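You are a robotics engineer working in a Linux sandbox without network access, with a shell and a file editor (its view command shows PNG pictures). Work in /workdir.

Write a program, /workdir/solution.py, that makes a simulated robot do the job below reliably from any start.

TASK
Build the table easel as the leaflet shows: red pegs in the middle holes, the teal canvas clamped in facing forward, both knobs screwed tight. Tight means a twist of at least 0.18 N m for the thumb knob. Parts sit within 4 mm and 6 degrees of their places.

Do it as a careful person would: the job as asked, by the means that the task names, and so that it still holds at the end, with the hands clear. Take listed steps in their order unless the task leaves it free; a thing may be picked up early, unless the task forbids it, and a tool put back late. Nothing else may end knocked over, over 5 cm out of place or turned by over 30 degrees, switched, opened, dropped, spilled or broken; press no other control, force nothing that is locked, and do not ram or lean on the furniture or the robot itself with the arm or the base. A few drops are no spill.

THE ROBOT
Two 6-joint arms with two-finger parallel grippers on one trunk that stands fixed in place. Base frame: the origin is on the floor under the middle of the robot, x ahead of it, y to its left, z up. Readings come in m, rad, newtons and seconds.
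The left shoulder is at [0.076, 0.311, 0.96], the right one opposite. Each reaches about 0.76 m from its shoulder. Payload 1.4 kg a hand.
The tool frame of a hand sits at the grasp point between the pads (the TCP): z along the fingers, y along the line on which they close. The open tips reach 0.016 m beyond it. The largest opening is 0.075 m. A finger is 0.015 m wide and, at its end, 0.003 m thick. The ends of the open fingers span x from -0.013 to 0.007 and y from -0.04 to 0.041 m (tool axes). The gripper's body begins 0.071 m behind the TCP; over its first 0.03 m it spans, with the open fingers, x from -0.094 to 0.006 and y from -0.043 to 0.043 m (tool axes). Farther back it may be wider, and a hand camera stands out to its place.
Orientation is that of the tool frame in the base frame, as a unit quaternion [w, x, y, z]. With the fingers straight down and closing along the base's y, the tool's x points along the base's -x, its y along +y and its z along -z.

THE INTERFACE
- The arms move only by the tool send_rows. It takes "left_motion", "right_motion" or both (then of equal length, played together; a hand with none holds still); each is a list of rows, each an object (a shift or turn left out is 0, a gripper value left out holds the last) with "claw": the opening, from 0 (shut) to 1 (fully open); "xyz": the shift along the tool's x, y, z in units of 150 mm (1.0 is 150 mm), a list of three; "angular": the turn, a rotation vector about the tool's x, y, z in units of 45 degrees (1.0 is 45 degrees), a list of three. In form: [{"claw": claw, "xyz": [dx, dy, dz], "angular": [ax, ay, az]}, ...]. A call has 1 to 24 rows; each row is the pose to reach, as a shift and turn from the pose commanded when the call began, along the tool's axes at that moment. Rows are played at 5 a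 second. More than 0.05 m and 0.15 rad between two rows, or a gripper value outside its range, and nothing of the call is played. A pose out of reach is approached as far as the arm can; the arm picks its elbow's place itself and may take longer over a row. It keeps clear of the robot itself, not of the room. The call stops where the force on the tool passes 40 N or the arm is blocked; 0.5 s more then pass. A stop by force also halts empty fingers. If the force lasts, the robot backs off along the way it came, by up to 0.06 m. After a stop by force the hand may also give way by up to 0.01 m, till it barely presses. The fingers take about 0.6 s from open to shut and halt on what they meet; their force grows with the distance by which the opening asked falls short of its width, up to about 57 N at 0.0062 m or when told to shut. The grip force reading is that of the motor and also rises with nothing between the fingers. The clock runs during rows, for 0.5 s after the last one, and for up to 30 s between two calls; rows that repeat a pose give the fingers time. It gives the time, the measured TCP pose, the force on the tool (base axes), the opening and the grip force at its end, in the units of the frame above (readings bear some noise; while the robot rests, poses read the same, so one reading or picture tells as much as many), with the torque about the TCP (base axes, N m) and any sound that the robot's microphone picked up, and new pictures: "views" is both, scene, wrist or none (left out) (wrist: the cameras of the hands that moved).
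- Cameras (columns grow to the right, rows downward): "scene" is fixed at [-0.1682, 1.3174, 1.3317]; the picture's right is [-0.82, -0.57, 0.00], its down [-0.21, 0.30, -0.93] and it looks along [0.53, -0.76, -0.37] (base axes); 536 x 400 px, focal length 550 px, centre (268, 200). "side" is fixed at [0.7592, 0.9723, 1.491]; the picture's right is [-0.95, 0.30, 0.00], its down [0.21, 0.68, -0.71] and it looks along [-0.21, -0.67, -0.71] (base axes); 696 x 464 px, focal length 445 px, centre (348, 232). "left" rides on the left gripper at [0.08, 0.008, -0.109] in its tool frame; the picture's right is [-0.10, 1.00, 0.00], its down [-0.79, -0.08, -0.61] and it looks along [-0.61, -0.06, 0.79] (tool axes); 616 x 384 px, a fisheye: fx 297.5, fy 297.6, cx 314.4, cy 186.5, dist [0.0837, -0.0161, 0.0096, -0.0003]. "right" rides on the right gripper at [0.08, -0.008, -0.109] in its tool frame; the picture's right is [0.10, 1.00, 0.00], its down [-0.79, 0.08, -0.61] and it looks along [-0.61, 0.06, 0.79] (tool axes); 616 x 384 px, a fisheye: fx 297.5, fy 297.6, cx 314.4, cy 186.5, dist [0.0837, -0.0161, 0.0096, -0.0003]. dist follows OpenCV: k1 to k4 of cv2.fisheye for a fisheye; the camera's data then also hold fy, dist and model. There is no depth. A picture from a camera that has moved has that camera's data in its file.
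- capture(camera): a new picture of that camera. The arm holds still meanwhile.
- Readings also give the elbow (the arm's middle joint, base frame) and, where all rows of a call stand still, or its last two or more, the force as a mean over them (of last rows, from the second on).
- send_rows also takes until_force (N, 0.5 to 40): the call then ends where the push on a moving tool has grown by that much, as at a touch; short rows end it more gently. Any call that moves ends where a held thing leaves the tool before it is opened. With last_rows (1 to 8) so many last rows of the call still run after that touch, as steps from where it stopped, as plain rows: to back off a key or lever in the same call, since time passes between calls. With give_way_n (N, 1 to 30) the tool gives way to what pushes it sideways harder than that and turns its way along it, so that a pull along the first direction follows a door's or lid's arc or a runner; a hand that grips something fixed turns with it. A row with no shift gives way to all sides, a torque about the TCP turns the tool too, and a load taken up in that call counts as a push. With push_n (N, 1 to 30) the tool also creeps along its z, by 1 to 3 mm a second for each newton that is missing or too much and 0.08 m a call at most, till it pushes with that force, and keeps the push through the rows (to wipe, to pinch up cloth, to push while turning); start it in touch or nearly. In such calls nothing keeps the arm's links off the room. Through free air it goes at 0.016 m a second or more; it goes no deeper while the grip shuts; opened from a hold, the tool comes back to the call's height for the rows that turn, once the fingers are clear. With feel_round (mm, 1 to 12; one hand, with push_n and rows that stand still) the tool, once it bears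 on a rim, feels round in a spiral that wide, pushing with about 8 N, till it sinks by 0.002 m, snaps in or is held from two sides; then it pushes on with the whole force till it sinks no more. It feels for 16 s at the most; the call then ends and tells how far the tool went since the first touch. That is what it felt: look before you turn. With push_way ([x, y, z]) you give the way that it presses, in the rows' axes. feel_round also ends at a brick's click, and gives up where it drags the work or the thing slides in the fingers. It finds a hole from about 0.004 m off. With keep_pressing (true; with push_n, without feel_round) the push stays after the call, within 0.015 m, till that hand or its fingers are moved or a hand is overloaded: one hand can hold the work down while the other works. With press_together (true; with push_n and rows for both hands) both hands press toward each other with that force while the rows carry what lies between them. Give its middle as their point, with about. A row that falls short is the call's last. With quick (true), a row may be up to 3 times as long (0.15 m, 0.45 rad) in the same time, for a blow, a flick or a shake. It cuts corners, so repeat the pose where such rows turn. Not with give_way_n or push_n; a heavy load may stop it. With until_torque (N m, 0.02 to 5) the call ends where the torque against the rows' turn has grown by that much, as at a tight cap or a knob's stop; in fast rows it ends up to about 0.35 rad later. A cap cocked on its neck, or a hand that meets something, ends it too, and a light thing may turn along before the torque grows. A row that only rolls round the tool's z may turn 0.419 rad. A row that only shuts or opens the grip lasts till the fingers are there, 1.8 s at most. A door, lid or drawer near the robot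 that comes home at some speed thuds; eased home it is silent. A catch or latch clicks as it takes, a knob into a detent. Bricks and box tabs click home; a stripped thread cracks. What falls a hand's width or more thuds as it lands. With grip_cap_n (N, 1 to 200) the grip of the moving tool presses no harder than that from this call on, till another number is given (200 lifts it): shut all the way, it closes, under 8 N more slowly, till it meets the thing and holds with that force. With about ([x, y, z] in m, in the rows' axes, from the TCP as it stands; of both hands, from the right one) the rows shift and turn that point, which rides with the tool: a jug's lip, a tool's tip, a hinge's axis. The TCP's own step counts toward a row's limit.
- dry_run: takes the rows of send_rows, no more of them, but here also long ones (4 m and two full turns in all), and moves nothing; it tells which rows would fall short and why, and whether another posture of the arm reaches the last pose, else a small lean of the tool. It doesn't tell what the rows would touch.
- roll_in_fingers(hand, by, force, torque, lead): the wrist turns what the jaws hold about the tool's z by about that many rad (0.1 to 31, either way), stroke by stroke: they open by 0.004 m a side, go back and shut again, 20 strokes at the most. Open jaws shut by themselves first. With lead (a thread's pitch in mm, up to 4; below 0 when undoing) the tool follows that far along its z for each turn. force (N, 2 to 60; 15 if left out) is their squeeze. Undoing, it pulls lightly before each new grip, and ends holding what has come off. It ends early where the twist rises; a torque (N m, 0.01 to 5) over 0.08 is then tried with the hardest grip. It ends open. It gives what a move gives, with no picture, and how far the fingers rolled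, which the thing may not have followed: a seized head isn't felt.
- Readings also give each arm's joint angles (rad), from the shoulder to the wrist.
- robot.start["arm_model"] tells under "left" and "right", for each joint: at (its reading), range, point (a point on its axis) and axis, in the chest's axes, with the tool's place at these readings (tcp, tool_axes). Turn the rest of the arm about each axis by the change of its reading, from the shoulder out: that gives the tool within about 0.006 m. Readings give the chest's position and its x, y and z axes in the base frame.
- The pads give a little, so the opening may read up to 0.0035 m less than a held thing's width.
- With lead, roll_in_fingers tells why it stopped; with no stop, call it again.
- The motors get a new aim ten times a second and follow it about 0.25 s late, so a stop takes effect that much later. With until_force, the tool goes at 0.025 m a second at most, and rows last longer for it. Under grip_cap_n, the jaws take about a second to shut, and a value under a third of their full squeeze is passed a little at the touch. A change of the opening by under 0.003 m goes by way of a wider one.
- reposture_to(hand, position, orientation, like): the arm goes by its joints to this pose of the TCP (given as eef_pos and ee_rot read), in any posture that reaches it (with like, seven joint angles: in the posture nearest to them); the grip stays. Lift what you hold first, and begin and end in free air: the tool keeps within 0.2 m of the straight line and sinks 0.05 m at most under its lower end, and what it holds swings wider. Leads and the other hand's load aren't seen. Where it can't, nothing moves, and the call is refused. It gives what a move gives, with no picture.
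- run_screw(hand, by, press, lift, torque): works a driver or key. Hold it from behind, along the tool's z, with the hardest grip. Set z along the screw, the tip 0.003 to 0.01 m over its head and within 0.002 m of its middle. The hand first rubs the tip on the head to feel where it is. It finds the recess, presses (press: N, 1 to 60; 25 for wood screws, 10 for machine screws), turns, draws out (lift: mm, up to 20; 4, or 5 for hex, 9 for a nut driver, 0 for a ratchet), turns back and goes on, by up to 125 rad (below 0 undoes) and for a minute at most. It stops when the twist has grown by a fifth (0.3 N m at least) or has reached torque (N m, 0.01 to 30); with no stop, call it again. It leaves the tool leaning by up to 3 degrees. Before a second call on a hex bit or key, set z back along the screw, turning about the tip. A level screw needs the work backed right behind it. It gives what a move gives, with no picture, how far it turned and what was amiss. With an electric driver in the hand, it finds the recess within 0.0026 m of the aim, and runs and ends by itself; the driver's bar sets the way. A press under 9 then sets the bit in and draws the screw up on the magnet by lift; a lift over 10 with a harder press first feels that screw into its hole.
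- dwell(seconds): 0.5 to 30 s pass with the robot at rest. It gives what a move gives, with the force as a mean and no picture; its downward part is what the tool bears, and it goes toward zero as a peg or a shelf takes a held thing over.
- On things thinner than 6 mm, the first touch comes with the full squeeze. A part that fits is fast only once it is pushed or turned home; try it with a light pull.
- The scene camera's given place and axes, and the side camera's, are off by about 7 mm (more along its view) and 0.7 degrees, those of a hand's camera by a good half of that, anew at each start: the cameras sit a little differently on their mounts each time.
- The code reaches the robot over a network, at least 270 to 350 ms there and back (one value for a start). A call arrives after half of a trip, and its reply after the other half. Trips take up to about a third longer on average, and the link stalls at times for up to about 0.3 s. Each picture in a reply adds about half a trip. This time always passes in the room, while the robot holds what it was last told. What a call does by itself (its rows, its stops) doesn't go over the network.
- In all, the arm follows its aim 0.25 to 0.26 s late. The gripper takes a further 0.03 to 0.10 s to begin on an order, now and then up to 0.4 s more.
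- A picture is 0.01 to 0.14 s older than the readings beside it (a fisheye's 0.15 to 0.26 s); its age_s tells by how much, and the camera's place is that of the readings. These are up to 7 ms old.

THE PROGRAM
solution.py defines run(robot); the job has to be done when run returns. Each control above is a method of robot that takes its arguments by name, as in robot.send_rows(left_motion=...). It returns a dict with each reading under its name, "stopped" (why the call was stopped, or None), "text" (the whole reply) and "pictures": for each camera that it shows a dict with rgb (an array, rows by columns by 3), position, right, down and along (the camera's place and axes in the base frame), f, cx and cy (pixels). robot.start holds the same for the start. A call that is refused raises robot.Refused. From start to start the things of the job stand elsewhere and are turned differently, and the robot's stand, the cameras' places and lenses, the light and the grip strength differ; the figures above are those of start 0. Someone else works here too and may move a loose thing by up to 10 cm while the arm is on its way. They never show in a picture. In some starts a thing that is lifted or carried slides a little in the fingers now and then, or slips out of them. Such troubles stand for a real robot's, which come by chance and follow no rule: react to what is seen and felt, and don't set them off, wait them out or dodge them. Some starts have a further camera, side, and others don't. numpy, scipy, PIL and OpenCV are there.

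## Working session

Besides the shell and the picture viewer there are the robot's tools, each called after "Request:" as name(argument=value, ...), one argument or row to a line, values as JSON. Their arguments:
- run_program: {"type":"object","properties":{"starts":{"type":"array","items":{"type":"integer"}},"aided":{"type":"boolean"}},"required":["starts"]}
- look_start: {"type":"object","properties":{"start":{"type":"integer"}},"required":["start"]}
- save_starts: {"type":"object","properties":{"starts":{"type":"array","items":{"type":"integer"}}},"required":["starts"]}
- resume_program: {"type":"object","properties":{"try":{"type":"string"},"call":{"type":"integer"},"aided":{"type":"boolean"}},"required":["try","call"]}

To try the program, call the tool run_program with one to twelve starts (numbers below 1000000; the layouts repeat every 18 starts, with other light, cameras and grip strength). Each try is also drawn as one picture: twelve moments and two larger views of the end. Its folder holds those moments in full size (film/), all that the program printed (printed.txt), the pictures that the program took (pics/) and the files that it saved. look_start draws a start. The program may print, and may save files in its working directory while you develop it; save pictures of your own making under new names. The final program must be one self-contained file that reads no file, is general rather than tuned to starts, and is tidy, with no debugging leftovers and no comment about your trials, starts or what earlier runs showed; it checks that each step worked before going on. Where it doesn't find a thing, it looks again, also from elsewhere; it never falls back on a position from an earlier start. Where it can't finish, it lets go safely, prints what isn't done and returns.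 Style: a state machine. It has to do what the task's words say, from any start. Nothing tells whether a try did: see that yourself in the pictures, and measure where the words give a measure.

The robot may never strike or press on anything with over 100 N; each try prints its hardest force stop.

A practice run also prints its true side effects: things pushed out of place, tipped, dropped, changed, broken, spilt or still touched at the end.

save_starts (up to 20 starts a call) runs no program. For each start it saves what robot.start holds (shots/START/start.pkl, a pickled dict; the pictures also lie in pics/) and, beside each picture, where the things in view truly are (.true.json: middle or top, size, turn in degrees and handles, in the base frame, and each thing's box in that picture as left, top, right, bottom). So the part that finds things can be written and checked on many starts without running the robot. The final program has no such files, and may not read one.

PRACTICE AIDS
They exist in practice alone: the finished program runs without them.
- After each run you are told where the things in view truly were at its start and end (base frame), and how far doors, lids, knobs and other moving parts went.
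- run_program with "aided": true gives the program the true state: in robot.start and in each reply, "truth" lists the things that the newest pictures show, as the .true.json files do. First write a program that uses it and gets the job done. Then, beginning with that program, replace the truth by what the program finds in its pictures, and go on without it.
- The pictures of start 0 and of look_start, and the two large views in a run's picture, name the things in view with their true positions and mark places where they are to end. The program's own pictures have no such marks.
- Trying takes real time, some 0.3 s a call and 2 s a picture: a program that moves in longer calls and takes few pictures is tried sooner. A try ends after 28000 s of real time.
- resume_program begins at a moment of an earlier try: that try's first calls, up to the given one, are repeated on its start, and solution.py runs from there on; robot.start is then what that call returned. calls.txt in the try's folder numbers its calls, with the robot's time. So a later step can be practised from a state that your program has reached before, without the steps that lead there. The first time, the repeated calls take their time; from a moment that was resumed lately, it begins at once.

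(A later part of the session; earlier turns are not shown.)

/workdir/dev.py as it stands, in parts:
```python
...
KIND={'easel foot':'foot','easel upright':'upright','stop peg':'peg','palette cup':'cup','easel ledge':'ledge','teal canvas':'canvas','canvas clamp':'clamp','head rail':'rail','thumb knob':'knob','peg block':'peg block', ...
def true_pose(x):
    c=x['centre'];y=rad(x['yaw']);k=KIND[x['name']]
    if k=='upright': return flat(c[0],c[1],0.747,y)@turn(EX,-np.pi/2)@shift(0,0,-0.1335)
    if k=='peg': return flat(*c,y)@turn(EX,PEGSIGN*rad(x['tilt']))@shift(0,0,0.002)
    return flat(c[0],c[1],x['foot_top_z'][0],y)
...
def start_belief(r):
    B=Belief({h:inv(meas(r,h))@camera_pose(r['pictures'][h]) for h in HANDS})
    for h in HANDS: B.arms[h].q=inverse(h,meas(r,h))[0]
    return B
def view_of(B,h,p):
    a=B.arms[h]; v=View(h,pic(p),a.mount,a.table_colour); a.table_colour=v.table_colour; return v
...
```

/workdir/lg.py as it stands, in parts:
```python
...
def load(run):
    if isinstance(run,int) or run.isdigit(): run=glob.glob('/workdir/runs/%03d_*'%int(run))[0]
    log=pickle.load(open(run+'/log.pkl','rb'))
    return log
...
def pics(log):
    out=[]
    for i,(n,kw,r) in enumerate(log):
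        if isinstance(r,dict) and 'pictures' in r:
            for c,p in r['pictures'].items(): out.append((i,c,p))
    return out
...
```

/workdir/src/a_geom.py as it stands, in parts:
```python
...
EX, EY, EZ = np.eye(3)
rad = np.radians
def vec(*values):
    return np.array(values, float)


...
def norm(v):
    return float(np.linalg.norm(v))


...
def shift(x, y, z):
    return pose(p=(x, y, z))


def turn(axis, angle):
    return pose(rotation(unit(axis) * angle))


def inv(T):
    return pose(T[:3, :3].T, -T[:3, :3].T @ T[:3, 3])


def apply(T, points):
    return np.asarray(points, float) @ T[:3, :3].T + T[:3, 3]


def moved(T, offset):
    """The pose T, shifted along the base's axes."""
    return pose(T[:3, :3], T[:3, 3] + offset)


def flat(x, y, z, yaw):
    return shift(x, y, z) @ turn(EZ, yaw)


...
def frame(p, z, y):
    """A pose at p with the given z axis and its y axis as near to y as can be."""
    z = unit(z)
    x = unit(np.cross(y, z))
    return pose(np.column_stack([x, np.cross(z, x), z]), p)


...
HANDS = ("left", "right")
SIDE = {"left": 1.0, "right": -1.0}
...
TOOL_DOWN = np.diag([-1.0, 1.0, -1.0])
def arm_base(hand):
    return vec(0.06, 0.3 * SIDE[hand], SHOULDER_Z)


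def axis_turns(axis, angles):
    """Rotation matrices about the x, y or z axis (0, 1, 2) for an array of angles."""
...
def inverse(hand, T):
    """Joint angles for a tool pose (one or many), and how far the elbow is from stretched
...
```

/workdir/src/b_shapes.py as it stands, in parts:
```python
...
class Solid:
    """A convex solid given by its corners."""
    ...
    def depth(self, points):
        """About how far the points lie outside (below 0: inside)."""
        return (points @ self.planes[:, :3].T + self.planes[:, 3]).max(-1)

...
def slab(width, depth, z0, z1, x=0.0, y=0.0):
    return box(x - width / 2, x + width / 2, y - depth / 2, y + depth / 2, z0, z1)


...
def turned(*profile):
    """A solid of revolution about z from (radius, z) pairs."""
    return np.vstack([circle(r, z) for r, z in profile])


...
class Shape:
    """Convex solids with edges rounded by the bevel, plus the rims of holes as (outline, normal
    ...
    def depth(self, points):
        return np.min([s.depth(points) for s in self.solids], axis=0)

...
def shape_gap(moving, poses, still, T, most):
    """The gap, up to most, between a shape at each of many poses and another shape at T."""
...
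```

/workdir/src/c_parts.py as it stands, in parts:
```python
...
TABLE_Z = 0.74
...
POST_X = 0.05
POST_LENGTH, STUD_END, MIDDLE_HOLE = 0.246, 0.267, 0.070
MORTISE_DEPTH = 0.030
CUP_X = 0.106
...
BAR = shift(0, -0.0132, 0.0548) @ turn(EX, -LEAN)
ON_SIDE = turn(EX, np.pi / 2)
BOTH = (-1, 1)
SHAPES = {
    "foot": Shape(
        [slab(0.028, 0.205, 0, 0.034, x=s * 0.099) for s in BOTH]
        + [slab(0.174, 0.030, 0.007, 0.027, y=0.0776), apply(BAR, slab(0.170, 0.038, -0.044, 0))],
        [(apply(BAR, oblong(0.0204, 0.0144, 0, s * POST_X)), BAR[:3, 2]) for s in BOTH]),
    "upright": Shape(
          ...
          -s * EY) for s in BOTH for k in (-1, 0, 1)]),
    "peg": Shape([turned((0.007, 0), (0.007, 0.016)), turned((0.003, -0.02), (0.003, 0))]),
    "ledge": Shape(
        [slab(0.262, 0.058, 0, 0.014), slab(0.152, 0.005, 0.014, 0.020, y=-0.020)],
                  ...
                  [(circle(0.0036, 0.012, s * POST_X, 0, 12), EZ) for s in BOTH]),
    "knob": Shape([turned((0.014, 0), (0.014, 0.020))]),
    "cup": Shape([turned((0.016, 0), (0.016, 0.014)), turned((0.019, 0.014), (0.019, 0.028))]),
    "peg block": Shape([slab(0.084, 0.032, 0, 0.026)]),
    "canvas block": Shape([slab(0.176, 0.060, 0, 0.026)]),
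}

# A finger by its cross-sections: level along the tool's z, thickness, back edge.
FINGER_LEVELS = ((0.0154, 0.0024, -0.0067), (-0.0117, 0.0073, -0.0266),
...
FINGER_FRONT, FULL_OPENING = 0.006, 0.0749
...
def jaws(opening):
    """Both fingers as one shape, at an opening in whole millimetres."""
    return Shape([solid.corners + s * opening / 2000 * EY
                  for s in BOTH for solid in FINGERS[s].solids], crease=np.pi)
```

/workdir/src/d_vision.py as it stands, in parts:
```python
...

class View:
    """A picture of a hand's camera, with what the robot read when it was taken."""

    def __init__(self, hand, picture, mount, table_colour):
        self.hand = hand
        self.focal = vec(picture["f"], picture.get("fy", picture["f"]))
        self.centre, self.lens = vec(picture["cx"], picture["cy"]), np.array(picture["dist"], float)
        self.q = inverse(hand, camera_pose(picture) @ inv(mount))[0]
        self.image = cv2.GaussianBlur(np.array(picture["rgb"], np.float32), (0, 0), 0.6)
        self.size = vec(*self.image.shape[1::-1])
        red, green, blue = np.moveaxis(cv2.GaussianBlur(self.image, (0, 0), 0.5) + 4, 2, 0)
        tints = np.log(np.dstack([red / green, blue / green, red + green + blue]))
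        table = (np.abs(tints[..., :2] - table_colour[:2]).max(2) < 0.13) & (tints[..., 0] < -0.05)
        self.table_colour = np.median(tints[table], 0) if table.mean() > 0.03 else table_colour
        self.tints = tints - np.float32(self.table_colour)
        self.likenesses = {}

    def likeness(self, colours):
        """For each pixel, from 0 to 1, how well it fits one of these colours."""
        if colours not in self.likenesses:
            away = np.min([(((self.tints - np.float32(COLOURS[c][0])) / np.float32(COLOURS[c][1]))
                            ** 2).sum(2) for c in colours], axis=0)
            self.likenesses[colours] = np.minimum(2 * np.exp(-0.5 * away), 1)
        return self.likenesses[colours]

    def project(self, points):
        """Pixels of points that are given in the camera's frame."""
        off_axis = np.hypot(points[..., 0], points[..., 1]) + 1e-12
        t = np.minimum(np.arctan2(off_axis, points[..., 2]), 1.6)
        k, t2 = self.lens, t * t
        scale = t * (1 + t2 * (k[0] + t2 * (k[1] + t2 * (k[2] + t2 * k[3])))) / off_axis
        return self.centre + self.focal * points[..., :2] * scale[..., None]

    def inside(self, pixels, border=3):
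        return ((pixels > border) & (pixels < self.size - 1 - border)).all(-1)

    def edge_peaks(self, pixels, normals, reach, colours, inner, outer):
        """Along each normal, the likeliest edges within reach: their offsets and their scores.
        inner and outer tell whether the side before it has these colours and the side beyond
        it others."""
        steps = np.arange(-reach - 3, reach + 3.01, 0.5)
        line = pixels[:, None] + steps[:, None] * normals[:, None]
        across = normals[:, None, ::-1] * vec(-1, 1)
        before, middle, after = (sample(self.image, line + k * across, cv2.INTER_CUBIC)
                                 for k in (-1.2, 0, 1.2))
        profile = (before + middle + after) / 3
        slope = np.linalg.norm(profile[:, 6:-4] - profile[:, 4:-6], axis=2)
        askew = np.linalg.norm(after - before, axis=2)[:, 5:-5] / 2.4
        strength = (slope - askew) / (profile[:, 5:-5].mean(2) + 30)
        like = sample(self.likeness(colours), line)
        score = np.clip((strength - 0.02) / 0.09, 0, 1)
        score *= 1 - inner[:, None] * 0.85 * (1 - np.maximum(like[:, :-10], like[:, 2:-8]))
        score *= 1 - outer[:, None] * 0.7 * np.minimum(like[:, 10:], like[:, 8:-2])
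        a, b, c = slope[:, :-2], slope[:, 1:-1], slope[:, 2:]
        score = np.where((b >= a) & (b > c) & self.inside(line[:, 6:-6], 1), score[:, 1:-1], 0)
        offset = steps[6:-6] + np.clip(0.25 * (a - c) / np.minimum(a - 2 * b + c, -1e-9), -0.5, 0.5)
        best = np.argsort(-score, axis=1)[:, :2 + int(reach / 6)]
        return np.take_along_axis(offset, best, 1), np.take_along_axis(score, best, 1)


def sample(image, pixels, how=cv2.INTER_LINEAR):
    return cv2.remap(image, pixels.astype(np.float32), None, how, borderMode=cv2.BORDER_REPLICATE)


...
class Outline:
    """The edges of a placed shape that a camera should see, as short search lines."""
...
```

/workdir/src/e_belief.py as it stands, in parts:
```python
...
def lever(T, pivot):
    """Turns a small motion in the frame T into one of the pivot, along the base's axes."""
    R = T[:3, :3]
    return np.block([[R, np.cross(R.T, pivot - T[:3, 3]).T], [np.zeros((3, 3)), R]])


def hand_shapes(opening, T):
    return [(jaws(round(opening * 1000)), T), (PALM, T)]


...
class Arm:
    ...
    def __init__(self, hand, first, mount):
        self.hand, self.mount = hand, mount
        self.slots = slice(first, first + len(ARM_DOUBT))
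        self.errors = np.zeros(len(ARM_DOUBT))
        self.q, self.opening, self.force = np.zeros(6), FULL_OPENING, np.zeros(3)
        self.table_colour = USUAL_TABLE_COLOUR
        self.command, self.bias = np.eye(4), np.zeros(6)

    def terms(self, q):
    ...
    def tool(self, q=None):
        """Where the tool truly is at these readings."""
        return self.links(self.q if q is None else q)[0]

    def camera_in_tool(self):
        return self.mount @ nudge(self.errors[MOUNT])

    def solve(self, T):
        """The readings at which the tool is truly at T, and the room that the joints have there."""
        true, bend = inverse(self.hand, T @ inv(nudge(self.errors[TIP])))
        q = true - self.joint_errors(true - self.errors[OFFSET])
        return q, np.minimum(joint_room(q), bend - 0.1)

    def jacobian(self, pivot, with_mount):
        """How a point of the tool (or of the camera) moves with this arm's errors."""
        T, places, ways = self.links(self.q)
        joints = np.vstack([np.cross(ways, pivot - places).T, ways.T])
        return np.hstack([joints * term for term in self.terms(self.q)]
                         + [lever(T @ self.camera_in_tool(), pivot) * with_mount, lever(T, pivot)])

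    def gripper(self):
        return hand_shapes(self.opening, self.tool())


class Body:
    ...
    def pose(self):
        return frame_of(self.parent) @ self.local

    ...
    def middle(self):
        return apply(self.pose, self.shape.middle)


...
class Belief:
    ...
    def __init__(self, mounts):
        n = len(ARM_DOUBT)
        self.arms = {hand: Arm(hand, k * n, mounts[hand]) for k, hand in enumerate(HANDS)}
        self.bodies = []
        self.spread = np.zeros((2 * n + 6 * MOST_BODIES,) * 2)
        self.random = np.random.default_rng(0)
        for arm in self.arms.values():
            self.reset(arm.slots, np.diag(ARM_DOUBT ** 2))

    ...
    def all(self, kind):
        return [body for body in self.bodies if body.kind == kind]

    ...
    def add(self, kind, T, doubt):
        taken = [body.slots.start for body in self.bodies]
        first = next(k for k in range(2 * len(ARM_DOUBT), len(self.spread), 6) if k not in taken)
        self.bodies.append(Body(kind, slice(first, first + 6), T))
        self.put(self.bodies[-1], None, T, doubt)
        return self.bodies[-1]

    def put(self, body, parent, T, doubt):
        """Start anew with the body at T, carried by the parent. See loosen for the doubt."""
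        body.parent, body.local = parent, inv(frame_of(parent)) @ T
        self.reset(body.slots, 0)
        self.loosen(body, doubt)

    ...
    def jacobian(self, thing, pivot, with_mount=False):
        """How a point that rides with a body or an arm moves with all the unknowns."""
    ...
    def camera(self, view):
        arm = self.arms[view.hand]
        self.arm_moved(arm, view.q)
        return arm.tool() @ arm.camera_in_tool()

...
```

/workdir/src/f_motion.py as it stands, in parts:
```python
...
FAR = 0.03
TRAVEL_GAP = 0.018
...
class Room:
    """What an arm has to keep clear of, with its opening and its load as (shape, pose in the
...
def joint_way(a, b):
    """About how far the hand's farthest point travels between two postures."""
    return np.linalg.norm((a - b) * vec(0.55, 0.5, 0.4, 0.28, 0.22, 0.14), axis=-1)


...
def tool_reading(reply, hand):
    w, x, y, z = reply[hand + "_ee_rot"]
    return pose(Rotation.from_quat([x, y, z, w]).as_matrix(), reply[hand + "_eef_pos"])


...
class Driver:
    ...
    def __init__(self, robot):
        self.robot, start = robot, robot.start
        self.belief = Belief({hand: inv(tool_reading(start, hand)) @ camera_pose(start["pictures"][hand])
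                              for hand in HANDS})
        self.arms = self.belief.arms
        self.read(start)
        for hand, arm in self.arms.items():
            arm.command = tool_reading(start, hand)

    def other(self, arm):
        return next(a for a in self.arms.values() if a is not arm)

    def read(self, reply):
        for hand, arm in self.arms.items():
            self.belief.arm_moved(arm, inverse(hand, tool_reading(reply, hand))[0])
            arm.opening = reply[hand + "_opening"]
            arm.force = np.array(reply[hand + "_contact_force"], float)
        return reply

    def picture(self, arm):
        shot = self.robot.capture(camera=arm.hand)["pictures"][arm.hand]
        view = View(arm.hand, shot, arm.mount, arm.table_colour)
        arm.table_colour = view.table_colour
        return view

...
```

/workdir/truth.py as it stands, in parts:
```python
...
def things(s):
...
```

Request:
run_program(
  starts=[0,18,36,54],
)

```text
start 0: the program ran to its end; ended at 226 s after 50 calls; force stops 0; side effects: none; picture: runs/009_start0/film.png
truly, at the start (base frame, m): easel foot middle [0.528, 0.221, 0.769], turned -94.0 degrees; easel upright middle [0.54, 0.376, 0.747], turned -94.0 degrees; stop peg middle [0.74, 0.046, 0.747], turned 112.0 degrees; palette cup middle [0.427, -0.079, 0.754], turned -113.0 degrees; easel upright middle [0.528, 0.442, 0.747], turned -86.0 degrees; stop peg middle [0.578, -0.293, 0.747], turned -1.0 degrees; palette cup middle [0.568, 0.0, 0.754], turned 176.0 degrees; easel ledge middle [0.55, 0.585, 0.75], turned 143.0 degrees; teal canvas middle [0.665, -0.018, 0.797], turned -90.0 degrees; canvas clamp middle [0.452, 0.021, 0.748], turned 167.0 degrees; head rail middle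 [0.47, -0.166, 0.746], turned 153.0 degrees; thumb knob middle [0.742, -0.078, 0.75], turned 180.0 degrees; thumb knob middle [0.509, -0.267, 0.75], turned -110.0 degrees; peg block middle [0.612, -0.175, 0.753], turned -90.0 degrees; canvas block middle [0.665, -0.018, 0.753], turned -90.0 degrees
truly, at the end (base frame, m): easel foot middle [0.528, 0.221, 0.769], turned -94.0 degrees; easel upright middle [0.54, 0.376, 0.747], turned -94.0 degrees; stop peg middle [0.74, 0.046, 0.747], turned 112.0 degrees; palette cup middle [0.427, -0.079, 0.754], turned -113.0 degrees; easel upright middle [0.528, 0.442, 0.747], turned -86.0 degrees; stop peg middle [0.578, -0.293, 0.747], turned -1.0 degrees; palette cup middle [0.568, 0.0, 0.754], turned 176.0 degrees; easel ledge middle [0.55, 0.585, 0.75], turned 143.0 degrees; teal canvas middle [0.665, -0.018, 0.797], turned -90.0 degrees; canvas clamp middle [0.452, 0.021, 0.748], turned 167.0 degrees; head rail middle [0.47, -0.166, 0.746], turned 153.0 degrees; thumb knob middle [0.742, -0.078, 0.75], turned 180.0 degrees; thumb knob middle [0.509, -0.267, 0.75], turned -110.0 degrees; canvas block middle [0.665, -0.018, 0.753], turned -90.0 degrees; peg block middle [0.612, -0.175, 0.753], turned -90.0 degrees; easel leaflet middle [0.8, 0.492, 0.873], turned -88.0 degrees
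/workdir/runs/009_start0 0
[ -12.3    6.4  136.6  -40.9   -0.0   -0.0]
A mean [   0.5   -0.3    2.4    1.4   -1.2    1.5] sd [   1.0    1.9    2.5    3.3    1.4    1.3] xyz [  -0.7    0.1   -1.2] [   0.5    0.5    0.7]
B mean [  -1.3    0.1    2.3    1.1    1.3    1.0] sd [   1.2    1.5    1.3    2.7    2.3    0.9] xyz [  -0.8   -0.3   -1.2] [   0.4    0.5    0.8]
C mean [  -1.3    1.2    3.5   -0.7    0.5    0.5] sd [   0.9    1.8    2.0    3.2    3.4    0.7] xyz [  -0.9   -0.3   -1.9] [   0.5    0.4    0.5]
D mean [  -0.4   -0.2    3.9    0.1   -0.6    1.3] sd [   1.5    1.4    3.1    4.4    3.1    1.2] xyz [  -1.1   -0.1   -1.6] [   0.8    0.6    1.3]
E mean [  -0.9    0.7    2.3    2.8    0.5    2.1] sd [   1.0    1.7    1.9    3.6    1.9    1.2] xyz [  -0.9   -0.2   -1.9] [   0.6    0.4    1.3]
F mean [  -1.0   -1.0    3.0    4.5   -0.9    1.2] sd [   0.9    2.6    3.4    5.6    2.4    1.8] xyz [  -1.3   -0.4   -1.8] [   0.9    0.2    1.5]
G mean [  -1.0   -1.7    1.9    3.8   -0.1    1.5] sd [   1.1    1.7    1.3    2.7    1.9    2.0] xyz [  -1.0   -0.4   -0.9] [   0.3    0.6    0.7]

start 18: the program ran to its end; ended at 225 s after 50 calls; force stops 0; side effects: none; picture: runs/009_start18/film.png
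truly, at the start (base frame, m): easel foot middle [0.528, 0.221, 0.769], turned -94.0 degrees; easel upright middle [0.54, 0.376, 0.747], turned -94.0 degrees; stop peg middle [0.74, 0.046, 0.747], turned 112.0 degrees; palette cup middle [0.427, -0.079, 0.754], turned -113.0 degrees; easel upright middle [0.528, 0.442, 0.747], turned -86.0 degrees; stop peg middle [0.578, -0.293, 0.747], turned -1.0 degrees; palette cup middle [0.568, 0.0, 0.754], turned 176.0 degrees; easel ledge middle [0.55, 0.585, 0.75], turned 143.0 degrees; teal canvas middle [0.665, -0.018, 0.797], turned -90.0 degrees; canvas clamp middle [0.452, 0.021, 0.748], turned 167.0 degrees; head rail middle [0.47, -0.166, 0.746], turned 153.0 degrees; thumb knob middle [0.742, -0.078, 0.75], turned 180.0 degrees; thumb knob middle [0.509, -0.267, 0.75], turned -110.0 degrees; peg block middle [0.612, -0.175, 0.753], turned -90.0 degrees; canvas block middle [0.665, -0.018, 0.753], turned -90.0 degrees
truly, at the end (base frame, m): easel foot middle [0.528, 0.221, 0.769], turned -94.0 degrees; easel upright middle [0.54, 0.376, 0.747], turned -94.0 degrees; stop peg middle [0.74, 0.046, 0.747], turned 112.0 degrees; palette cup middle [0.427, -0.079, 0.754], turned -113.0 degrees; easel upright middle [0.528, 0.442, 0.747], turned -86.0 degrees; stop peg middle [0.578, -0.293, 0.747], turned -1.0 degrees; palette cup middle [0.568, 0.0, 0.754], turned 176.0 degrees; easel ledge middle [0.55, 0.585, 0.75], turned 143.0 degrees; teal canvas middle [0.665, -0.018, 0.797], turned -90.0 degrees; canvas clamp middle [0.452, 0.021, 0.748], turned 167.0 degrees; head rail middle [0.47, -0.166, 0.746], turned 153.0 degrees; thumb knob middle [0.742, -0.078, 0.75], turned 180.0 degrees; thumb knob middle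 [0.509, -0.267, 0.75], turned -110.0 degrees; peg block middle [0.612, -0.175, 0.753], turned -90.0 degrees; canvas block middle [0.665, -0.018, 0.753], turned -90.0 degrees
/workdir/runs/009_start18 1
[ -16.4   20.6   67.7   81.7   -0.0    0.0]
A mean [  -0.1   -1.0    5.4   -2.4    2.9    3.0] sd [   1.0    2.2    3.3    1.9    1.1    1.4] xyz [  -0.3    0.4   -1.0] [   0.3    0.3    0.6]
B mean [  -0.1   -2.0    5.2   -0.3    1.2    2.6] sd [   1.7    1.3    2.0    1.6    1.0    1.5] xyz [  -0.9    0.3   -0.6] [   0.3    0.7    0.6]
C mean [   0.4    0.2    1.0    0.4    1.5    0.9] sd [   1.4    2.7    4.2    3.2    1.4    1.5] xyz [  -0.2    0.4   -0.3] [   0.7    0.5    0.8]
D mean [   1.6    1.4    1.4   -1.1    1.7    1.1] sd [   0.9    1.5    4.4    3.8    1.3    1.5] xyz [   0.3    0.7   -0.8] [   0.7    0.3    0.7]
E mean [  -0.6   -0.4    6.0    2.4    0.2    2.2] sd [   1.7    2.4    2.4    4.1    1.1    2.1] xyz [  -1.7    0.2   -1.3] [   0.8    0.6    0.5]
F mean [  -0.4   -1.3    1.8    2.3    1.5    1.1] sd [   1.4    1.3    4.1    2.7    1.6    1.0] xyz [  -0.9    0.3    0.0] [   0.5    0.2    0.6]
G mean [  -0.9   -1.8    5.1   -0.3    1.9    2.4] sd [   1.1    1.3    1.1    1.3    1.7    1.9] xyz [  -1.0    0.2   -0.6] [   0.4    0.4    0.5]

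start 36: the program ran to its end; ended at 223 s after 50 calls; force stops 0; side effects: none; picture: runs/009_start36/film.png
truly, at the start (base frame, m): easel foot middle [0.528, 0.221, 0.769], turned -94.0 degrees; easel upright middle [0.54, 0.376, 0.747], turned -94.0 degrees; stop peg middle [0.74, 0.046, 0.747], turned 112.0 degrees; palette cup middle [0.427, -0.079, 0.754], turned -113.0 degrees; easel upright middle [0.528, 0.442, 0.747], turned -86.0 degrees; stop peg middle [0.578, -0.293, 0.747], turned -1.0 degrees; palette cup middle [0.568, 0.0, 0.754], turned 176.0 degrees; easel ledge middle [0.55, 0.585, 0.75], turned 143.0 degrees; teal canvas middle [0.665, -0.018, 0.797], turned -90.0 degrees; canvas clamp middle [0.452, 0.021, 0.748], turned 167.0 degrees; head rail middle [0.47, -0.166, 0.746], turned 153.0 degrees; thumb knob middle [0.742, -0.078, 0.75], turned 180.0 degrees; thumb knob middle [0.509, -0.267, 0.75], turned -110.0 degrees; peg block middle [0.612, -0.175, 0.753], turned -90.0 degrees; canvas block middle [0.665, -0.018, 0.753], turned -90.0 degrees
truly, at the end (base frame, m): easel foot middle [0.528, 0.221, 0.769], turned -94.0 degrees; easel upright middle [0.54, 0.376, 0.747], turned -94.0 degrees; stop peg middle [0.74, 0.046, 0.747], turned 112.0 degrees; palette cup middle [0.427, -0.079, 0.754], turned -113.0 degrees; easel upright middle [0.528, 0.442, 0.747], turned -86.0 degrees; stop peg middle [0.578, -0.293, 0.747], turned -1.0 degrees; palette cup middle [0.568, 0.0, 0.754], turned 176.0 degrees; easel ledge middle [0.55, 0.585, 0.75], turned 143.0 degrees; teal canvas middle [0.665, -0.018, 0.797], turned -90.0 degrees; canvas clamp middle [0.452, 0.021, 0.748], turned 167.0 degrees; head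 rail middle [0.47, -0.166, 0.746], turned 153.0 degrees; thumb knob middle [0.742, -0.078, 0.75], turned 180.0 degrees; thumb knob middle [0.509, -0.267, 0.75], turned -110.0 degrees; canvas block middle [0.665, -0.018, 0.753], turned -90.0 degrees; peg block middle [0.612, -0.175, 0.753], turned -90.0 degrees
/workdir/runs/009_start36 2
[ -21.0   31.8   81.3   18.9   -0.0   -0.0]
A mean [   0.9    2.5    3.7   -3.7    0.6    0.7] sd [   1.5    4.3    7.3    3.5    1.0    1.2] xyz [   0.0    0.6   -2.3] [   1.2    0.6    1.9]
B mean [  -0.2    4.1    2.8   -2.0    1.0    2.2] sd [   1.5    4.0    3.2    4.9    1.3    1.7] xyz [  -0.3    0.1   -3.0] [   0.4    0.7    2.0]
C mean [  -0.7   -0.3    4.0   -2.4    0.7    0.0] sd [   1.9    2.6    5.0    5.2    2.6    2.5] xyz [  -0.5   -0.1   -1.1] [   0.8    0.8    1.9]
D mean [  -0.3    1.9    1.6   -0.3    0.6    1.8] sd [   1.8    2.2    5.2    1.9    2.1    1.0] xyz [  -0.4   -0.0   -1.6] [   0.7    1.1    1.0]
E mean [  -0.8   -2.2    3.4    2.3   -1.4    1.2] sd [   0.6    1.8    2.9    2.4    1.6    1.2] xyz [  -1.4   -0.2   -0.5] [   0.5    0.3    0.6]
F mean [  -1.2    2.2   -0.4    5.2    0.8    1.6] sd [   1.6    2.5    3.9    3.8    2.3    1.4] xyz [  -1.1   -0.2   -1.8] [   0.5    0.7    1.9]
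G mean [   0.3    3.0   -2.7    7.0    0.5    1.8] sd [   1.7    3.4    6.4    4.7    2.8    1.7] xyz [  -0.7    0.4   -1.5] [   1.4    0.9    1.8]

start 54: the program ran to its end; ended at 222 s after 50 calls; force stops 0; side effects: none; picture: runs/009_start54/film.png
truly, at the start (base frame, m): easel foot middle [0.528, 0.221, 0.769], turned -94.0 degrees; easel upright middle [0.54, 0.376, 0.747], turned -94.0 degrees; stop peg middle [0.74, 0.046, 0.747], turned 112.0 degrees; palette cup middle [0.427, -0.079, 0.754], turned -113.0 degrees; easel upright middle [0.528, 0.442, 0.747], turned -86.0 degrees; stop peg middle [0.578, -0.293, 0.747], turned -1.0 degrees; palette cup middle [0.568, 0.0, 0.754], turned 176.0 degrees; easel ledge middle [0.55, 0.585, 0.75], turned 143.0 degrees; teal canvas middle [0.665, -0.018, 0.797], turned -90.0 degrees; canvas clamp middle [0.452, 0.021, 0.748], turned 167.0 degrees; head rail middle [0.47, -0.166, 0.746], turned 153.0 degrees; thumb knob middle [0.742, -0.078, 0.75], turned 180.0 degrees; thumb knob middle [0.509, -0.267, 0.75], turned -110.0 degrees; peg block middle [0.612, -0.175, 0.753], turned -90.0 degrees; canvas block middle [0.665, -0.018, 0.753], turned -90.0 degrees
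truly, at the end (base frame, m): easel foot middle [0.528, 0.221, 0.769], turned -94.0 degrees; easel upright middle [0.54, 0.376, 0.747], turned -94.0 degrees; stop peg middle [0.74, 0.046, 0.747], turned 112.0 degrees; palette cup middle [0.427, -0.079, 0.754], turned -113.0 degrees; easel upright middle [0.528, 0.442, 0.747], turned -86.0 degrees; stop peg middle [0.578, -0.293, 0.747], turned -1.0 degrees; palette cup middle [0.568, 0.0, 0.754], turned 176.0 degrees; easel ledge middle [0.55, 0.585, 0.75], turned 143.0 degrees; teal canvas middle [0.665, -0.018, 0.797], turned -90.0 degrees; canvas clamp middle [0.452, 0.021, 0.748], turned 167.0 degrees; head rail middle [0.47, -0.166, 0.746], turned 153.0 degrees; thumb knob middle [0.742, -0.078, 0.75], turned 180.0 degrees; thumb knob middle [0.509, -0.267, 0.75], turned -110.0 degrees; canvas block middle [0.665, -0.018, 0.753], turned -90.0 degrees; peg block middle [0.612, -0.175, 0.753], turned -90.0 degrees
/workdir/runs/009_start54 3
[ -21.0   45.9   58.6   75.5   -0.0    0.0]
A mean [  -0.0    5.4   -3.4    2.4    0.1    0.8] sd [   1.5    2.6    5.9    4.0    1.2    1.4] xyz [  -0.1   -0.0   -1.3] [   0.8    0.6    0.9]
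B mean [  -0.5    5.8   -4.2    3.9    0.1    1.0] sd [   1.1    1.2    6.8    3.3    1.4    2.0] xyz [  -0.3   -0.1   -1.3] [   1.3    0.6    1.6]
C mean [   1.6    5.0    1.4   -1.1    0.7    0.3] sd [   1.5    3.0    4.3    3.2    1.4    1.9] xyz [  -0.1    0.9   -2.3] [   0.7    0.7    1.0]
D mean [  -0.8    6.9   -1.7    0.8    0.9    1.8] sd [   2.2    3.1    5.8    2.6    0.7    1.7] xyz [  -0.3   -0.2   -2.4] [   1.3    0.6    0.8]
E mean [  -0.7   -0.4    2.0    4.1   -1.0    0.6] sd [   0.5    1.8    4.9    2.1    0.9    2.8] xyz [  -1.5    0.1   -0.1] [   1.1    0.5    1.1]
F mean [   0.0    3.9   -0.1    1.8    0.7    0.5] sd [   1.1    3.0    3.8    3.9    1.3    1.7] xyz [  -0.6    0.3   -1.4] [   0.4    0.4    1.0]
G mean [   1.1    5.5   -5.0    5.4    0.6    1.7] sd [   1.7    1.1    2.3    2.2    1.6    2.1] xyz [  -0.2    0.6   -0.9] [   0.6    0.6    0.7]
```

```bash
cd /workdir; export OMP_NUM_THREADS=1 OPENBLAS_NUM_THREADS=1
python3 - <<'E'
import re
s=open('src/c_parts.py').read()
s=s.replace("MORTISE_DEPTH = 0.030","MORTISE_DEPTH = 0.034")
s=s.replace('''"peg": Shape([turned((0.007, 0), (0.007, 0.016)), turned((0.003, -0.02), (0.003, 0))]),''',
'''"peg": Shape([turned((0.007, 0), (0.007, 0.016)),
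                  turned((0.0015, -0.02), (0.0029, -0.016), (0.0029, 0))]),''')
s=s.replace('''"knob": Shape([turned((0.014, 0), (0.014, 0.020))]),''','''"knob": Shape([turned((0.012, 0), (0.012, 0.006)),
                   turned((0.0138, 0.006), (0.0138, 0.018), (0.011, 0.020))]),''')
s=s.replace('''    "canvas block": Shape([slab(0.176, 0.060, 0, 0.026)]),
''','''    "canvas block": Shape([slab(0.176, 0.060, 0, 0.026)]),
    "leaflet": Shape([[(s * 0.21, y, z) for s in BOTH
                       for y, z in ((-0.0965, 0), (0.045, 0.265), (0.048, 0.263), (-0.093, 0))]]),
''')
s=s.replace('''# A finger by its''','''# How each part lies on the table, and the turns about its z axis that leave it the same.
LYING = {kind: np.eye(4) for kind in SHAPES}
LYING.update(upright=shift(0, 0, 0.007) @ ON_SIDE, peg=shift(0, 0, 0.007) @ ON_SIDE)
SYMMETRY = {"upright": 2, "rail": 2, "peg": 24, "knob": 24, "cup": 24}
SPINS = {kind: np.array([turn(EZ, 2 * np.pi * k / SYMMETRY.get(kind, 1))
                         for k in range(SYMMETRY.get(kind, 1))]) for kind in SHAPES}
ROUND = ("peg", "knob", "cup")


class Place:
    """Where a part belongs, in the foot's frame. It goes in along its own -z, and first meets
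    the easel at the distance entry from there."""

    def __init__(self, kind, x, y, z, entry, turned_by=np.eye(4)):
        self.kind, self.entry = kind, entry
        self.local = BAR @ shift(x, y, z - MORTISE_DEPTH) @ turned_by
        self.body = None


def leaflet_steps():
    """The places in the leaflet's order, step by step."""
    shelf = MIDDLE_HOLE + 0.021
    return [[Place("upright", s * POST_X, 0, 0, MORTISE_DEPTH) for s in BOTH],
            [Place("peg", s * POST_X, -0.007, MIDDLE_HOLE, 0.020, ON_SIDE) for s in BOTH],
            [Place("ledge", 0, -0.014, shelf - 0.014, STUD_END - shelf + 0.014)],
            [Place("canvas", 0, -0.016, shelf, 0.006)],
            [Place("clamp", 0, -0.009, shelf + 0.098, STUD_END - shelf - 0.098)],
            [Place("rail", 0, 0, POST_LENGTH, STUD_END - POST_LENGTH)],
            [Place("knob", s * POST_X, 0, POST_LENGTH + 0.012, STUD_END - POST_LENGTH - 0.012)
             for s in BOTH],
            [Place("cup", s * CUP_X, -0.015, shelf - 0.014, 0.014) for s in BOTH]]


# A finger by its''')
open('src/c_parts.py','w').write(s)
E
cat > src/g_survey.py <<'E'
from f_motion import *

# ---------------------------------------------------------------- looking

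# Joint angles, in degrees, from which the hands' cameras see the whole table between them.
SURVEY = {
    "left": ((-26, 5, 92, 81, 1, 26), (-32, 40, 49, 80, 12, 22), (-17, 35, 61, 72, 6, -39),
             (15, 19, 91, 70, -10, 40), (22, 20, 76, 63, 11, -31), (38, 10, 88, 81, -7, -39)),
    "right": ((41, 21, 74, 78, 9, -31), (37, 42, 46, 80, -13, -32), (21, 24, 84, 66, 8, -72),
              (3, 33, 65, 62, -5, 46), (12, 19, 77, 73, -20, -2), (6, -5, 102, 81, 0, 4)),
}
PARKED = vec(1.0, -0.05, 1.45, 1.2, 0, 0)


def parked(arm):
    return PARKED * vec(SIDE[arm.hand], 1, 1, 1, 1, 1)


def table_outline(belief, views):
    """The table's top as a flat solid, from where the pictures show its colour."""
    x, y = np.meshgrid(np.arange(0.1, 1.1, 0.005), np.arange(-0.8, 1.1, 0.005), indexing="ij")
    cells = np.dstack([x, y, np.full(x.shape, TABLE_Z)])
    green = np.zeros(x.shape, bool)
    for view in views:
        seen = apply(inv(belief.camera(view)), cells)
        pixels = view.project(seen)
        green |= (view.inside(pixels) & (np.linalg.norm(seen, axis=2) < 0.6)
                  & (sample(view.likeness(("table",)), pixels) > 0.6))
    labels, _ = ndimage.label(ndimage.binary_opening(green, iterations=2))
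    top = cells[labels == 1 + np.argmax(np.bincount(labels.ravel())[1:])]
    top = top[ConvexHull(top[:, :2]).vertices]
    return Solid(np.vstack([top - EZ, top + EZ]))


def vantages(arm, point, room, distances, random, count=1500):
    """Clear postures from which the arm's camera looks at the point past its own fingers."""
    out = point - arm_base(arm.hand)
    R = (axis_turns(2, np.arctan2(out[1], out[0]) + random.uniform(-0.5, 0.5, count))
         @ axis_turns(1, -random.uniform(-0.1, 1.6, count))
         @ axis_turns(0, random.uniform(-0.9, 0.9, count))
         @ axis_turns(2, random.uniform(-1.8, 1.8, count)) @ TOOL_DOWN)
    rays = np.column_stack([random.uniform(-0.4, 0.4, count), random.uniform(-0.42, -0.18, count),
                            np.ones(count)])
    rays *= (random.uniform(*distances, count) / np.linalg.norm(rays, axis=1))[:, None]
    poses = np.tile(np.eye(4), (count, 1, 1))
    poses[:, :3, :3] = R
    poses[:, :3, 3] = point - np.einsum("nij,nj->ni", R, apply(arm.camera_in_tool(), rays))
    Q, spare = arm.solve(poses)
    Q = Q[spare > 0.08][:150]
    return Q[room.gaps(Q) > TRAVEL_GAP] if len(Q) else Q


def best_vantages(belief, arm, other, points, bodies, room):
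    """Postures for a look, first those whose picture would tell most about how the two bodies
    stand to each other at these points."""
    pivot = np.mean(points, axis=0)
    J = np.vstack([belief.jacobian(body, pivot) for body in bodies])
    prior = np.diag(np.tile(vec(4e-4, 4e-4, 4e-4, 4e-3, 4e-3, 4e-3) ** 2, 3))
    prior[:12, :12] += J @ belief.spread @ J.T
    prior[12:, 12:] *= 50
    between = np.vstack([lever(shift(*pivot), point)[:3] for point in points])
    between = np.hstack([between, -between, 0 * between])
    scored = []
    for q in vantages(arm, pivot, room, (0.11, 0.32), belief.random)[:30]:
        T = arm.tool(q)
        precision = np.linalg.inv(prior)
        for k, body in enumerate(bodies):
            others = ([(b.shape, b.pose) for b in belief.bodies if b is not body]
                      + hand_shapes(arm.opening, T) + other.gripper())
            outline = Outline(arm.lens, T @ arm.camera_in_tool(), body.shape, body.pose, pivot, others, [])
            A = np.zeros((len(outline.pixels), 18))
            A[:, 6 * k:6 * k + 6], A[:, 12:] = outline.jacobian, -outline.jacobian
            precision += A.T @ (A * outline.weight[:, None] * 0.3)
        scored.append((np.sqrt(np.trace(between @ np.linalg.inv(precision) @ between.T) / len(points))
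                       + 1e-4 * joint_way(q, arm.q), q))
    return [q for _, q in sorted(scored, key=lambda pair: pair[0])]
E
cat > src/h_plans.py <<'E'
from g_survey import *

# ---------------------------------------------------------------- where to take hold of the parts

TIP_REACH, TIP_HALF_WIDTH = 0.0154, 0.0065
LIFT = 0.04
HOVER = 0.018


class Grasp:
    """The tool's pose in a part's frame, the part's width there, and how unwelcome it is."""

    def __init__(self, T, width, cost):
        self.T, self.width, self.cost = T, width, cost


def grasps(point, closing, up, tilts, below, width, cost=0.0):
    """Grasps of a point from above, tilted about the closing line, with the fingertips reaching
    so far below the point."""
    found = []
    for tilt in rad(tilts):
        z = -up * np.cos(tilt) + np.cross(closing, up) * np.sin(tilt)
        ahead = min((below - TIP_HALF_WIDTH * abs(np.sin(tilt))) / np.cos(tilt), TIP_REACH)
        found += [Grasp(frame(point + z * (ahead - TIP_REACH), z, s * closing), width,
                        cost + 0.02 * tilt ** 2) for s in BOTH]
    return found


TILTS = (-52, -45, -35, -20, 0, 20, 35, 45, 52)
GRASPS = {
    "upright": [g for z in (0.07, 0.085, 0.105, 0.13)
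                for g in grasps(vec(0, 0, z), EX, EY, (-45, -30, -15, 0, 15, 30), 0.005, 0.020,
                                2 * abs(z - 0.085))],
    "peg": (grasps(vec(0, 0, 0.009), EX, EY, (-52, -45, -35, -20, 0, 20, 35, 45, 52), 0.0065, 0.014)
            + grasps(vec(0, 0, 0.009), EX, EZ, (0, 15, 30, 45), 0.006, 0.014)),
    "ledge": [g for x in (-0.11, -0.095, -0.08, -0.04, 0, 0.04, 0.08, 0.095, 0.11)
              for g in grasps(vec(x, 0, 0.007), EY, EZ, TILTS, 0.0055, 0.058, abs(x))],
    "canvas": [g for x, z in ((-0.062, 0.06), (-0.06, 0.088), (-0.03, 0.088), (0, 0.088),
                              (0.03, 0.088), (0.06, 0.088), (0.062, 0.06))
               for g in grasps(vec(x, 0, z), EY, EZ, (-85, -70, -50, -25, 0, 25, 50, 70, 85),
                               0.02, 0.016, 0.5 * abs(x))],
    "clamp": [g for x in (-0.055, -0.035, -0.015, 0, 0.015, 0.035, 0.055)
              for g in grasps(vec(x, 0, 0.010), EY, EZ, TILTS, 0.008, 0.048, 2 * abs(x))],
    "rail": [g for x in (0, 0.025, 0.05)
             for g in grasps(vec(x, 0, 0.006), EY, EZ, TILTS, 0.005, 0.022, 3 * x)],
    "knob": grasps(vec(0, 0, 0.012), EY, EZ, (0, 20, 35, 45, 52), 0.008, 0.0275),
    "cup": grasps(vec(0, 0, 0.022), EY, EZ, (0, 20, 35, 45, 52), 0.006, 0.038),
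    "foot": ([g for x in (-0.04, 0, 0.04)
              for g in grasps(vec(x, 0.0776, 0.02), EY, EZ, TILTS[1:-1], 0.015, 0.030, abs(x) + 0.03)]
             + [g for x in (-0.099, 0.099) for y in (-0.075, 0.03)
                for g in grasps(vec(x, y, 0.02), EX, EZ, TILTS[1:-1], 0.015, 0.028, 0.1)]
             + [Grasp(BAR @ g.T, g.width, g.cost)
                for g in grasps(vec(0, 0, -0.015), EY, EZ, TILTS[2:-2], 0.02, 0.038)]),
}


def opening_for(width, room_each_side):
    return min(width + 2 * room_each_side, FULL_OPENING)


def ease(spare):
    """What it is worth that the joints keep this far from their limits; below 0: not feasible."""
    return np.where(spare > 0.04, 0.3 + 0.7 * np.tanh(spare / 0.2), -1.0)


class Hold:
    """A way for an arm to hold a part: a grasp, the part's spin in it, and what it is worth."""

    def __init__(self, arm, grasp, spin, worth):
        self.arm, self.grasp, self.spin, self.worth = arm, grasp, spin, worth
        self.T = spin @ grasp.T


def reachable_holds(arm, kind, choices, path):
    """The holds, best first, with which the arm can follow this path of the part."""
    if not choices:
        return []
    tools = SPINS[kind] @ np.array([g.T for g in choices])[:, None]
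    Q, spare = arm.solve(np.array(path)[:, None, None] @ tools)
    worth = ease(spare.min(0)) - 0.03 * (Q[0, ..., 4:] ** 2).sum(-1)
    holds = [Hold(arm, choices[i], SPINS[kind][j], worth[i, j] - choices[i].cost)
             for i, j in np.argwhere(worth > 0)]
    return sorted(holds, key=lambda hold: -hold.worth)


def off(T, distance):
    """The pose of a part that is drawn back from T along its own z axis."""
    return T @ shift(0, 0, distance)


def pick_path(T):
    return [moved(T, z * EZ) for z in (0, 0.012, LIFT)]


def fit_path(place, seat):
    return [off(seat, d) for d in np.linspace(0, place.entry + HOVER, 3 + int(place.entry / 0.04))]


class Planner:
    """Chooses arms, grasps and spots on the table."""

    def __init__(self, belief):
        self.belief = belief

    def clear_holds(self, holds, body, path, at_easel, per_grasp=2):
        """Those of the holds that keep the hand clear of all else along the part's path; each
        is charged for coming close."""
        rest = [(b.shape, b.pose) for b in self.belief.bodies
                if b is not body and b.parent is not body and not isinstance(b.parent, Arm)]
        found, groups = [], {}
        for hold in holds:
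            groups.setdefault((hold.arm, hold.grasp.width), []).append(hold)
        for (arm, width), group in groups.items():
            tools = np.array([hold.T for hold in group])
            lowest = (path[0] @ tools)[:, 2, :3] @ jaws(round(width * 1000) + 16).corners.T
            group = [hold for hold, z in zip(group, lowest.min(1) + (path[0] @ tools)[:, 2, 3])
                     if z > TABLE_Z - 0.001]
            own = [(b.shape, path[0] @ inv(body.pose) @ b.pose) for b in self.belief.bodies
                   if b is body or b.parent is body]
            for T in path:
                if not group:
                    break
                Q = arm.solve(T @ np.array([hold.T for hold in group]))[0]
                gaps = Room(arm, opening_for(width, 0.007), rest + own * (T is path[0])).gaps(Q, True)
                for hold, gap in zip(group, gaps):
                    hold.gap = min(gap, getattr(hold, "gap", FAR))
                group = [hold for hold in group if hold.gap > (0.0012 if at_easel else 0.003)]
            for hold in group:
                hold.worth -= 60 * max(0.0065 - hold.gap, 0)
            found += group
        return sorted(found, key=lambda hold: -hold.worth)

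    def picks(self, body, T, choices=None):
        """The ways to pick the body up, or to set it down, at the pose T."""
        path = pick_path(T)
        holds = [hold for arm in self.belief.arms.values()
                 for hold in reachable_holds(arm, body.kind, choices or GRASPS[body.kind], path)]
        return self.clear_holds(holds, body, path, False)

    def fittings(self, body, place, seat):
        """The ways to hold the body while it goes into its place."""
        path = fit_path(place, seat)
        choices = GRASPS[body.kind][:2] if body.kind == "knob" else GRASPS[body.kind]
        holds = [hold for arm in self.belief.arms.values()
                 for hold in reachable_holds(arm, body.kind, choices, path)]
        return self.clear_holds(holds, body, path, True)

    @staticmethod
    def pairs(picks, ends):
        """Picks that suit one of the holds at the other end, best first, with what both are worth."""
        best = {}
        for hold in ends[::-1]:
            best[hold.arm, hold.grasp] = hold
        found = [(min(pick.worth, best[pick.arm, pick.grasp].worth)
                  + 0.2 * (pick.worth + best[pick.arm, pick.grasp].worth), pick, best[pick.arm, pick.grasp])
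                 for pick in picks if (pick.arm, pick.grasp) in best]
        return sorted(found, key=lambda item: -item[0])

    def free_spots(self, body, count=1500):
        """Poses at which the body would lie on the table with room all round, and that room."""
        random, table = self.belief.random, self.belief.table
        poses = np.tile(np.eye(4), (count, 1, 1))
        poses[:, :3, :3] = axis_turns(2, random.uniform(-np.pi, np.pi, count))
        poses[:, :3, 3] = random.uniform((0.22, -0.45, TABLE_Z), (0.72, 0.7, TABLE_Z), (count, 3))
        poses = poses @ LYING[body.kind]
        corners = body.shape.corners @ poses[:, :3, :3].transpose(0, 2, 1) + poses[:, None, :3, 3]
        poses = poses[table.depth(corners).max(1) < -0.02]
        room = np.min([shape_gap(body.shape, poses, b.shape, b.pose, 0.05)
                       for b in self.belief.bodies if b is not body], axis=0)
        return poses[room > 0.015], room[room > 0.015]

    def reach_at(self, kind, spots, holds):
        """For each spot, the worth of the best of these holds there, by the arms' reach alone."""
        worth = np.full(len(spots), -1.0)
        best = {(hold.arm, hold.grasp): hold.worth for hold in holds[::-1]}
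        for (arm, grasp), value in best.items():
            tools = SPINS[kind] @ grasp.T
            upright = (spots[0] @ tools)[:, 2]
            tools = tools[(np.abs(upright[:, 1]) < 0.1) & (upright[:, 2] < 0.1)]
            if len(tools):
                spare = arm.solve(spots[:, None] @ tools)[1].max(1)
                worth = np.maximum(worth, np.minimum(ease(spare) - grasp.cost, value))
        return worth

    def stopover(self, body, picks, fittings):
        """A pick and a spot on the table from which the body can be taken up for fitting."""
        spots, room = self.free_spots(body)
        worth = np.minimum(self.reach_at(body.kind, spots, picks), self.reach_at(body.kind, spots, fittings))
        far = np.linalg.norm(spots[:, :3, 3] - body.pose[:3, 3], axis=1)
        found = []
        for k in np.argsort(-(worth + 4 * room - 0.1 * far))[:12]:
            there = self.picks(body, spots[k], list({hold.grasp: 0 for hold in picks + fittings}))
            before, after = self.pairs(picks, there), self.pairs(there, fittings)
            if before and after:
                found.append((min(before[0][0], after[0][0]) + 4 * room[k], before[0], spots[k]))
            if len(found) == 3:
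                break
        return max(found, key=lambda item: item[0], default=None)
E
python3 - <<'E'
s=open('src/e_belief.py').read()
s=s.replace("        self.command, self.bias = np.eye(4), np.zeros(6)\n","        self.command, self.bias, self.lens = np.eye(4), np.zeros(6), None\n")
s=s.replace("        self.bodies = []\n","        self.bodies, self.table = [], None\n")
open('src/e_belief.py','w').write(s)
s=open('src/d_vision.py').read()
old_head=s[s.index("class View:"):s.index("        self.q = inverse(hand, camera_pose")]
proj=s[s.index("    def project(self, points):"):s.index("    def edge_peaks")]
s=s.replace(proj,"")
s=s.replace(old_head,'''class Lens:
    """How a hand's fisheye camera maps the room onto its pixels."""

    def __init__(self, picture):
        self.focal = vec(picture["f"], picture.get("fy", picture["f"]))
        self.centre, self.bend = vec(picture["cx"], picture["cy"]), np.array(picture["dist"], float)
        self.size = vec(*np.shape(picture["rgb"])[1::-1])

'''+proj.replace("self.lens","self.bend")+'''
class View(Lens):
    """A picture of a hand's camera, with what the robot read when it was taken."""

    def __init__(self, hand, picture, mount, table_colour):
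        super().__init__(picture)
        self.hand = hand
''')
s=s.replace("        self.size = vec(*self.image.shape[1::-1])\n","")
open('src/d_vision.py','w').write(s)
s=open('src/f_motion.py').read()
s=s.replace("            arm.command = tool_reading(start, hand)\n","            arm.command, arm.lens = tool_reading(start, hand), Lens(start[\"pictures\"][hand])\n")
open('src/f_motion.py','w').write(s)
E
cat > t9.py <<'E'
from dev import *
from h_plans import *
log=load(8); B=start_belief(log[0][2])
for x in things(0): B.add(KIND[x['name']],true_pose(x),[0.003,0.003,2e-4,1e-3,1e-3,0.02])
B.add('leaflet',flat(0.8,0.492,0.74,rad(-88)),[0.003,0.003,2e-4,1e-3,1e-3,0.02])
V=[view_of(B,c,p) for i,c,p in pics(log) if c in HANDS][:14]
B.table=table_outline(B,V); print(B.table.corners[:len(B.table.corners)//2,:2].T*1e3)
P=Planner(B); foot=B.all('foot')[0]
def d(h): 
    g=h.grasp; return '%s#%d w%.2f gap%.1f'%(h.arm.hand,GRASPS[kind].index(g),h.worth,h.gap*1e3)
for step in leaflet_steps():
    for pl in step:
        kind=pl.kind
        if kind=='peg' and pl is step[0]: foot.local=flat(0.45,0.2,0.74,rad(-10))
        b=min([b for b in B.all(kind) if not b.built_in],key=lambda b:b.middle[0])
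        t=time.time(); F=P.fittings(b,pl,foot.pose@pl.local); t1=time.time(); K=P.picks(b,b.pose); t2=time.time(); pr=P.pairs(K,F)
        print(kind,len(F),F and d(F[0]),'|',len(K),K and d(K[0]),'|',pr and (round(pr[0][0],2),d(pr[0][1]),d(pr[0][2])),'t %.1f %.1f'%(t1-t,t2-t1))
        if not pr and F and K:
            s=P.stopover(b,K,F); print('   stop',s and (round(s[0],2),d(s[1][1]),s[2][:3,3]*1e3),'t %.1f'%(time.time()-t2))
        B.put(b,foot,foot.pose@pl.local,np.zeros(6)); b.built_in=True
E
python3 t9.py
```

```text
[[ 340.0  340.0  345.0  350.0  365.0  485.0  530.0  550.0  565.0  595.0  675.0  765.0  940.0  950.0  950.0  925.0  725.0  720.0  700.0  675.0  645.0  585.0  545.0  500.0  345.0]
 [ 600.0  135.0 -130.0 -145.0 -180.0 -305.0 -350.0 -365.0 -375.0 -385.0 -390.0 -395.0 -400.0 -390.0 -340.0  270.0  745.0  755.0  785.0  815.0  845.0  845.0  815.0  770.0  610.0]]
upright 12 left#17 w1.00 gap7.0 | 12 left#21 w1.00 gap7.0 | (np.float64(1.27), 'left#31 w0.93 gap7.0', 'left#31 w0.90 gap7.0') t 0.2 0.1
upright 19 left#17 w1.00 gap7.0 | 12 left#21 w1.00 gap7.0 | (np.float64(1.29), 'left#31 w0.93 gap7.0', 'left#31 w0.92 gap7.0') t 0.1 0.1
peg 155 right#20 w0.84 gap4.0 | 6 right#8 w0.85 gap6.9 | (np.float64(0.55), 'right#9 w0.81 gap6.9', 'right#9 w0.32 gap3.0') t 1.0 0.1
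peg 106 right#20 w0.83 gap4.0 | 0 [] | [] t 0.7 0.1
ledge 8 left#13 w0.87 gap7.0 | 23 left#92 w0.85 gap7.0 | [] t 0.4 0.1
   stop (np.float64(0.7), 'left#95 w0.83 gap7.0', array([ 466.8,  497.5,  740.0])) t 1.0
canvas 0 [] | 0 [] | [] t 0.2 0.0
clamp 14 left#31 w0.92 gap7.0 | 54 left#60 w0.99 gap7.0 | [] t 0.3 0.2
   stop (np.float64(1.4), 'left#62 w0.87 gap7.0', array([ 420.1,  479.6,  740.0])) t 0.7
rail 23 left#13 w0.99 gap7.0 | 37 left#15 w0.98 gap7.0 | (np.float64(1.37), 'left#15 w0.98 gap7.0', 'left#15 w0.99 gap7.0') t 0.2 0.1
knob 0 [] | 102 right#3 w1.00 gap7.2 | [] t 0.0 0.3
knob 0 [] | 0 [] | [] t 0.0 0.0
cup 35 right#9 w0.73 gap2.4 | 175 right#3 w1.00 gap7.0 | (np.float64(1.07), 'right#9 w0.98 gap6.9', 'right#9 w0.73 gap2.4') t 0.8 0.2
cup 0 [] | 43 left#5 w0.99 gap6.9 | [] t 0.3 0.2
```

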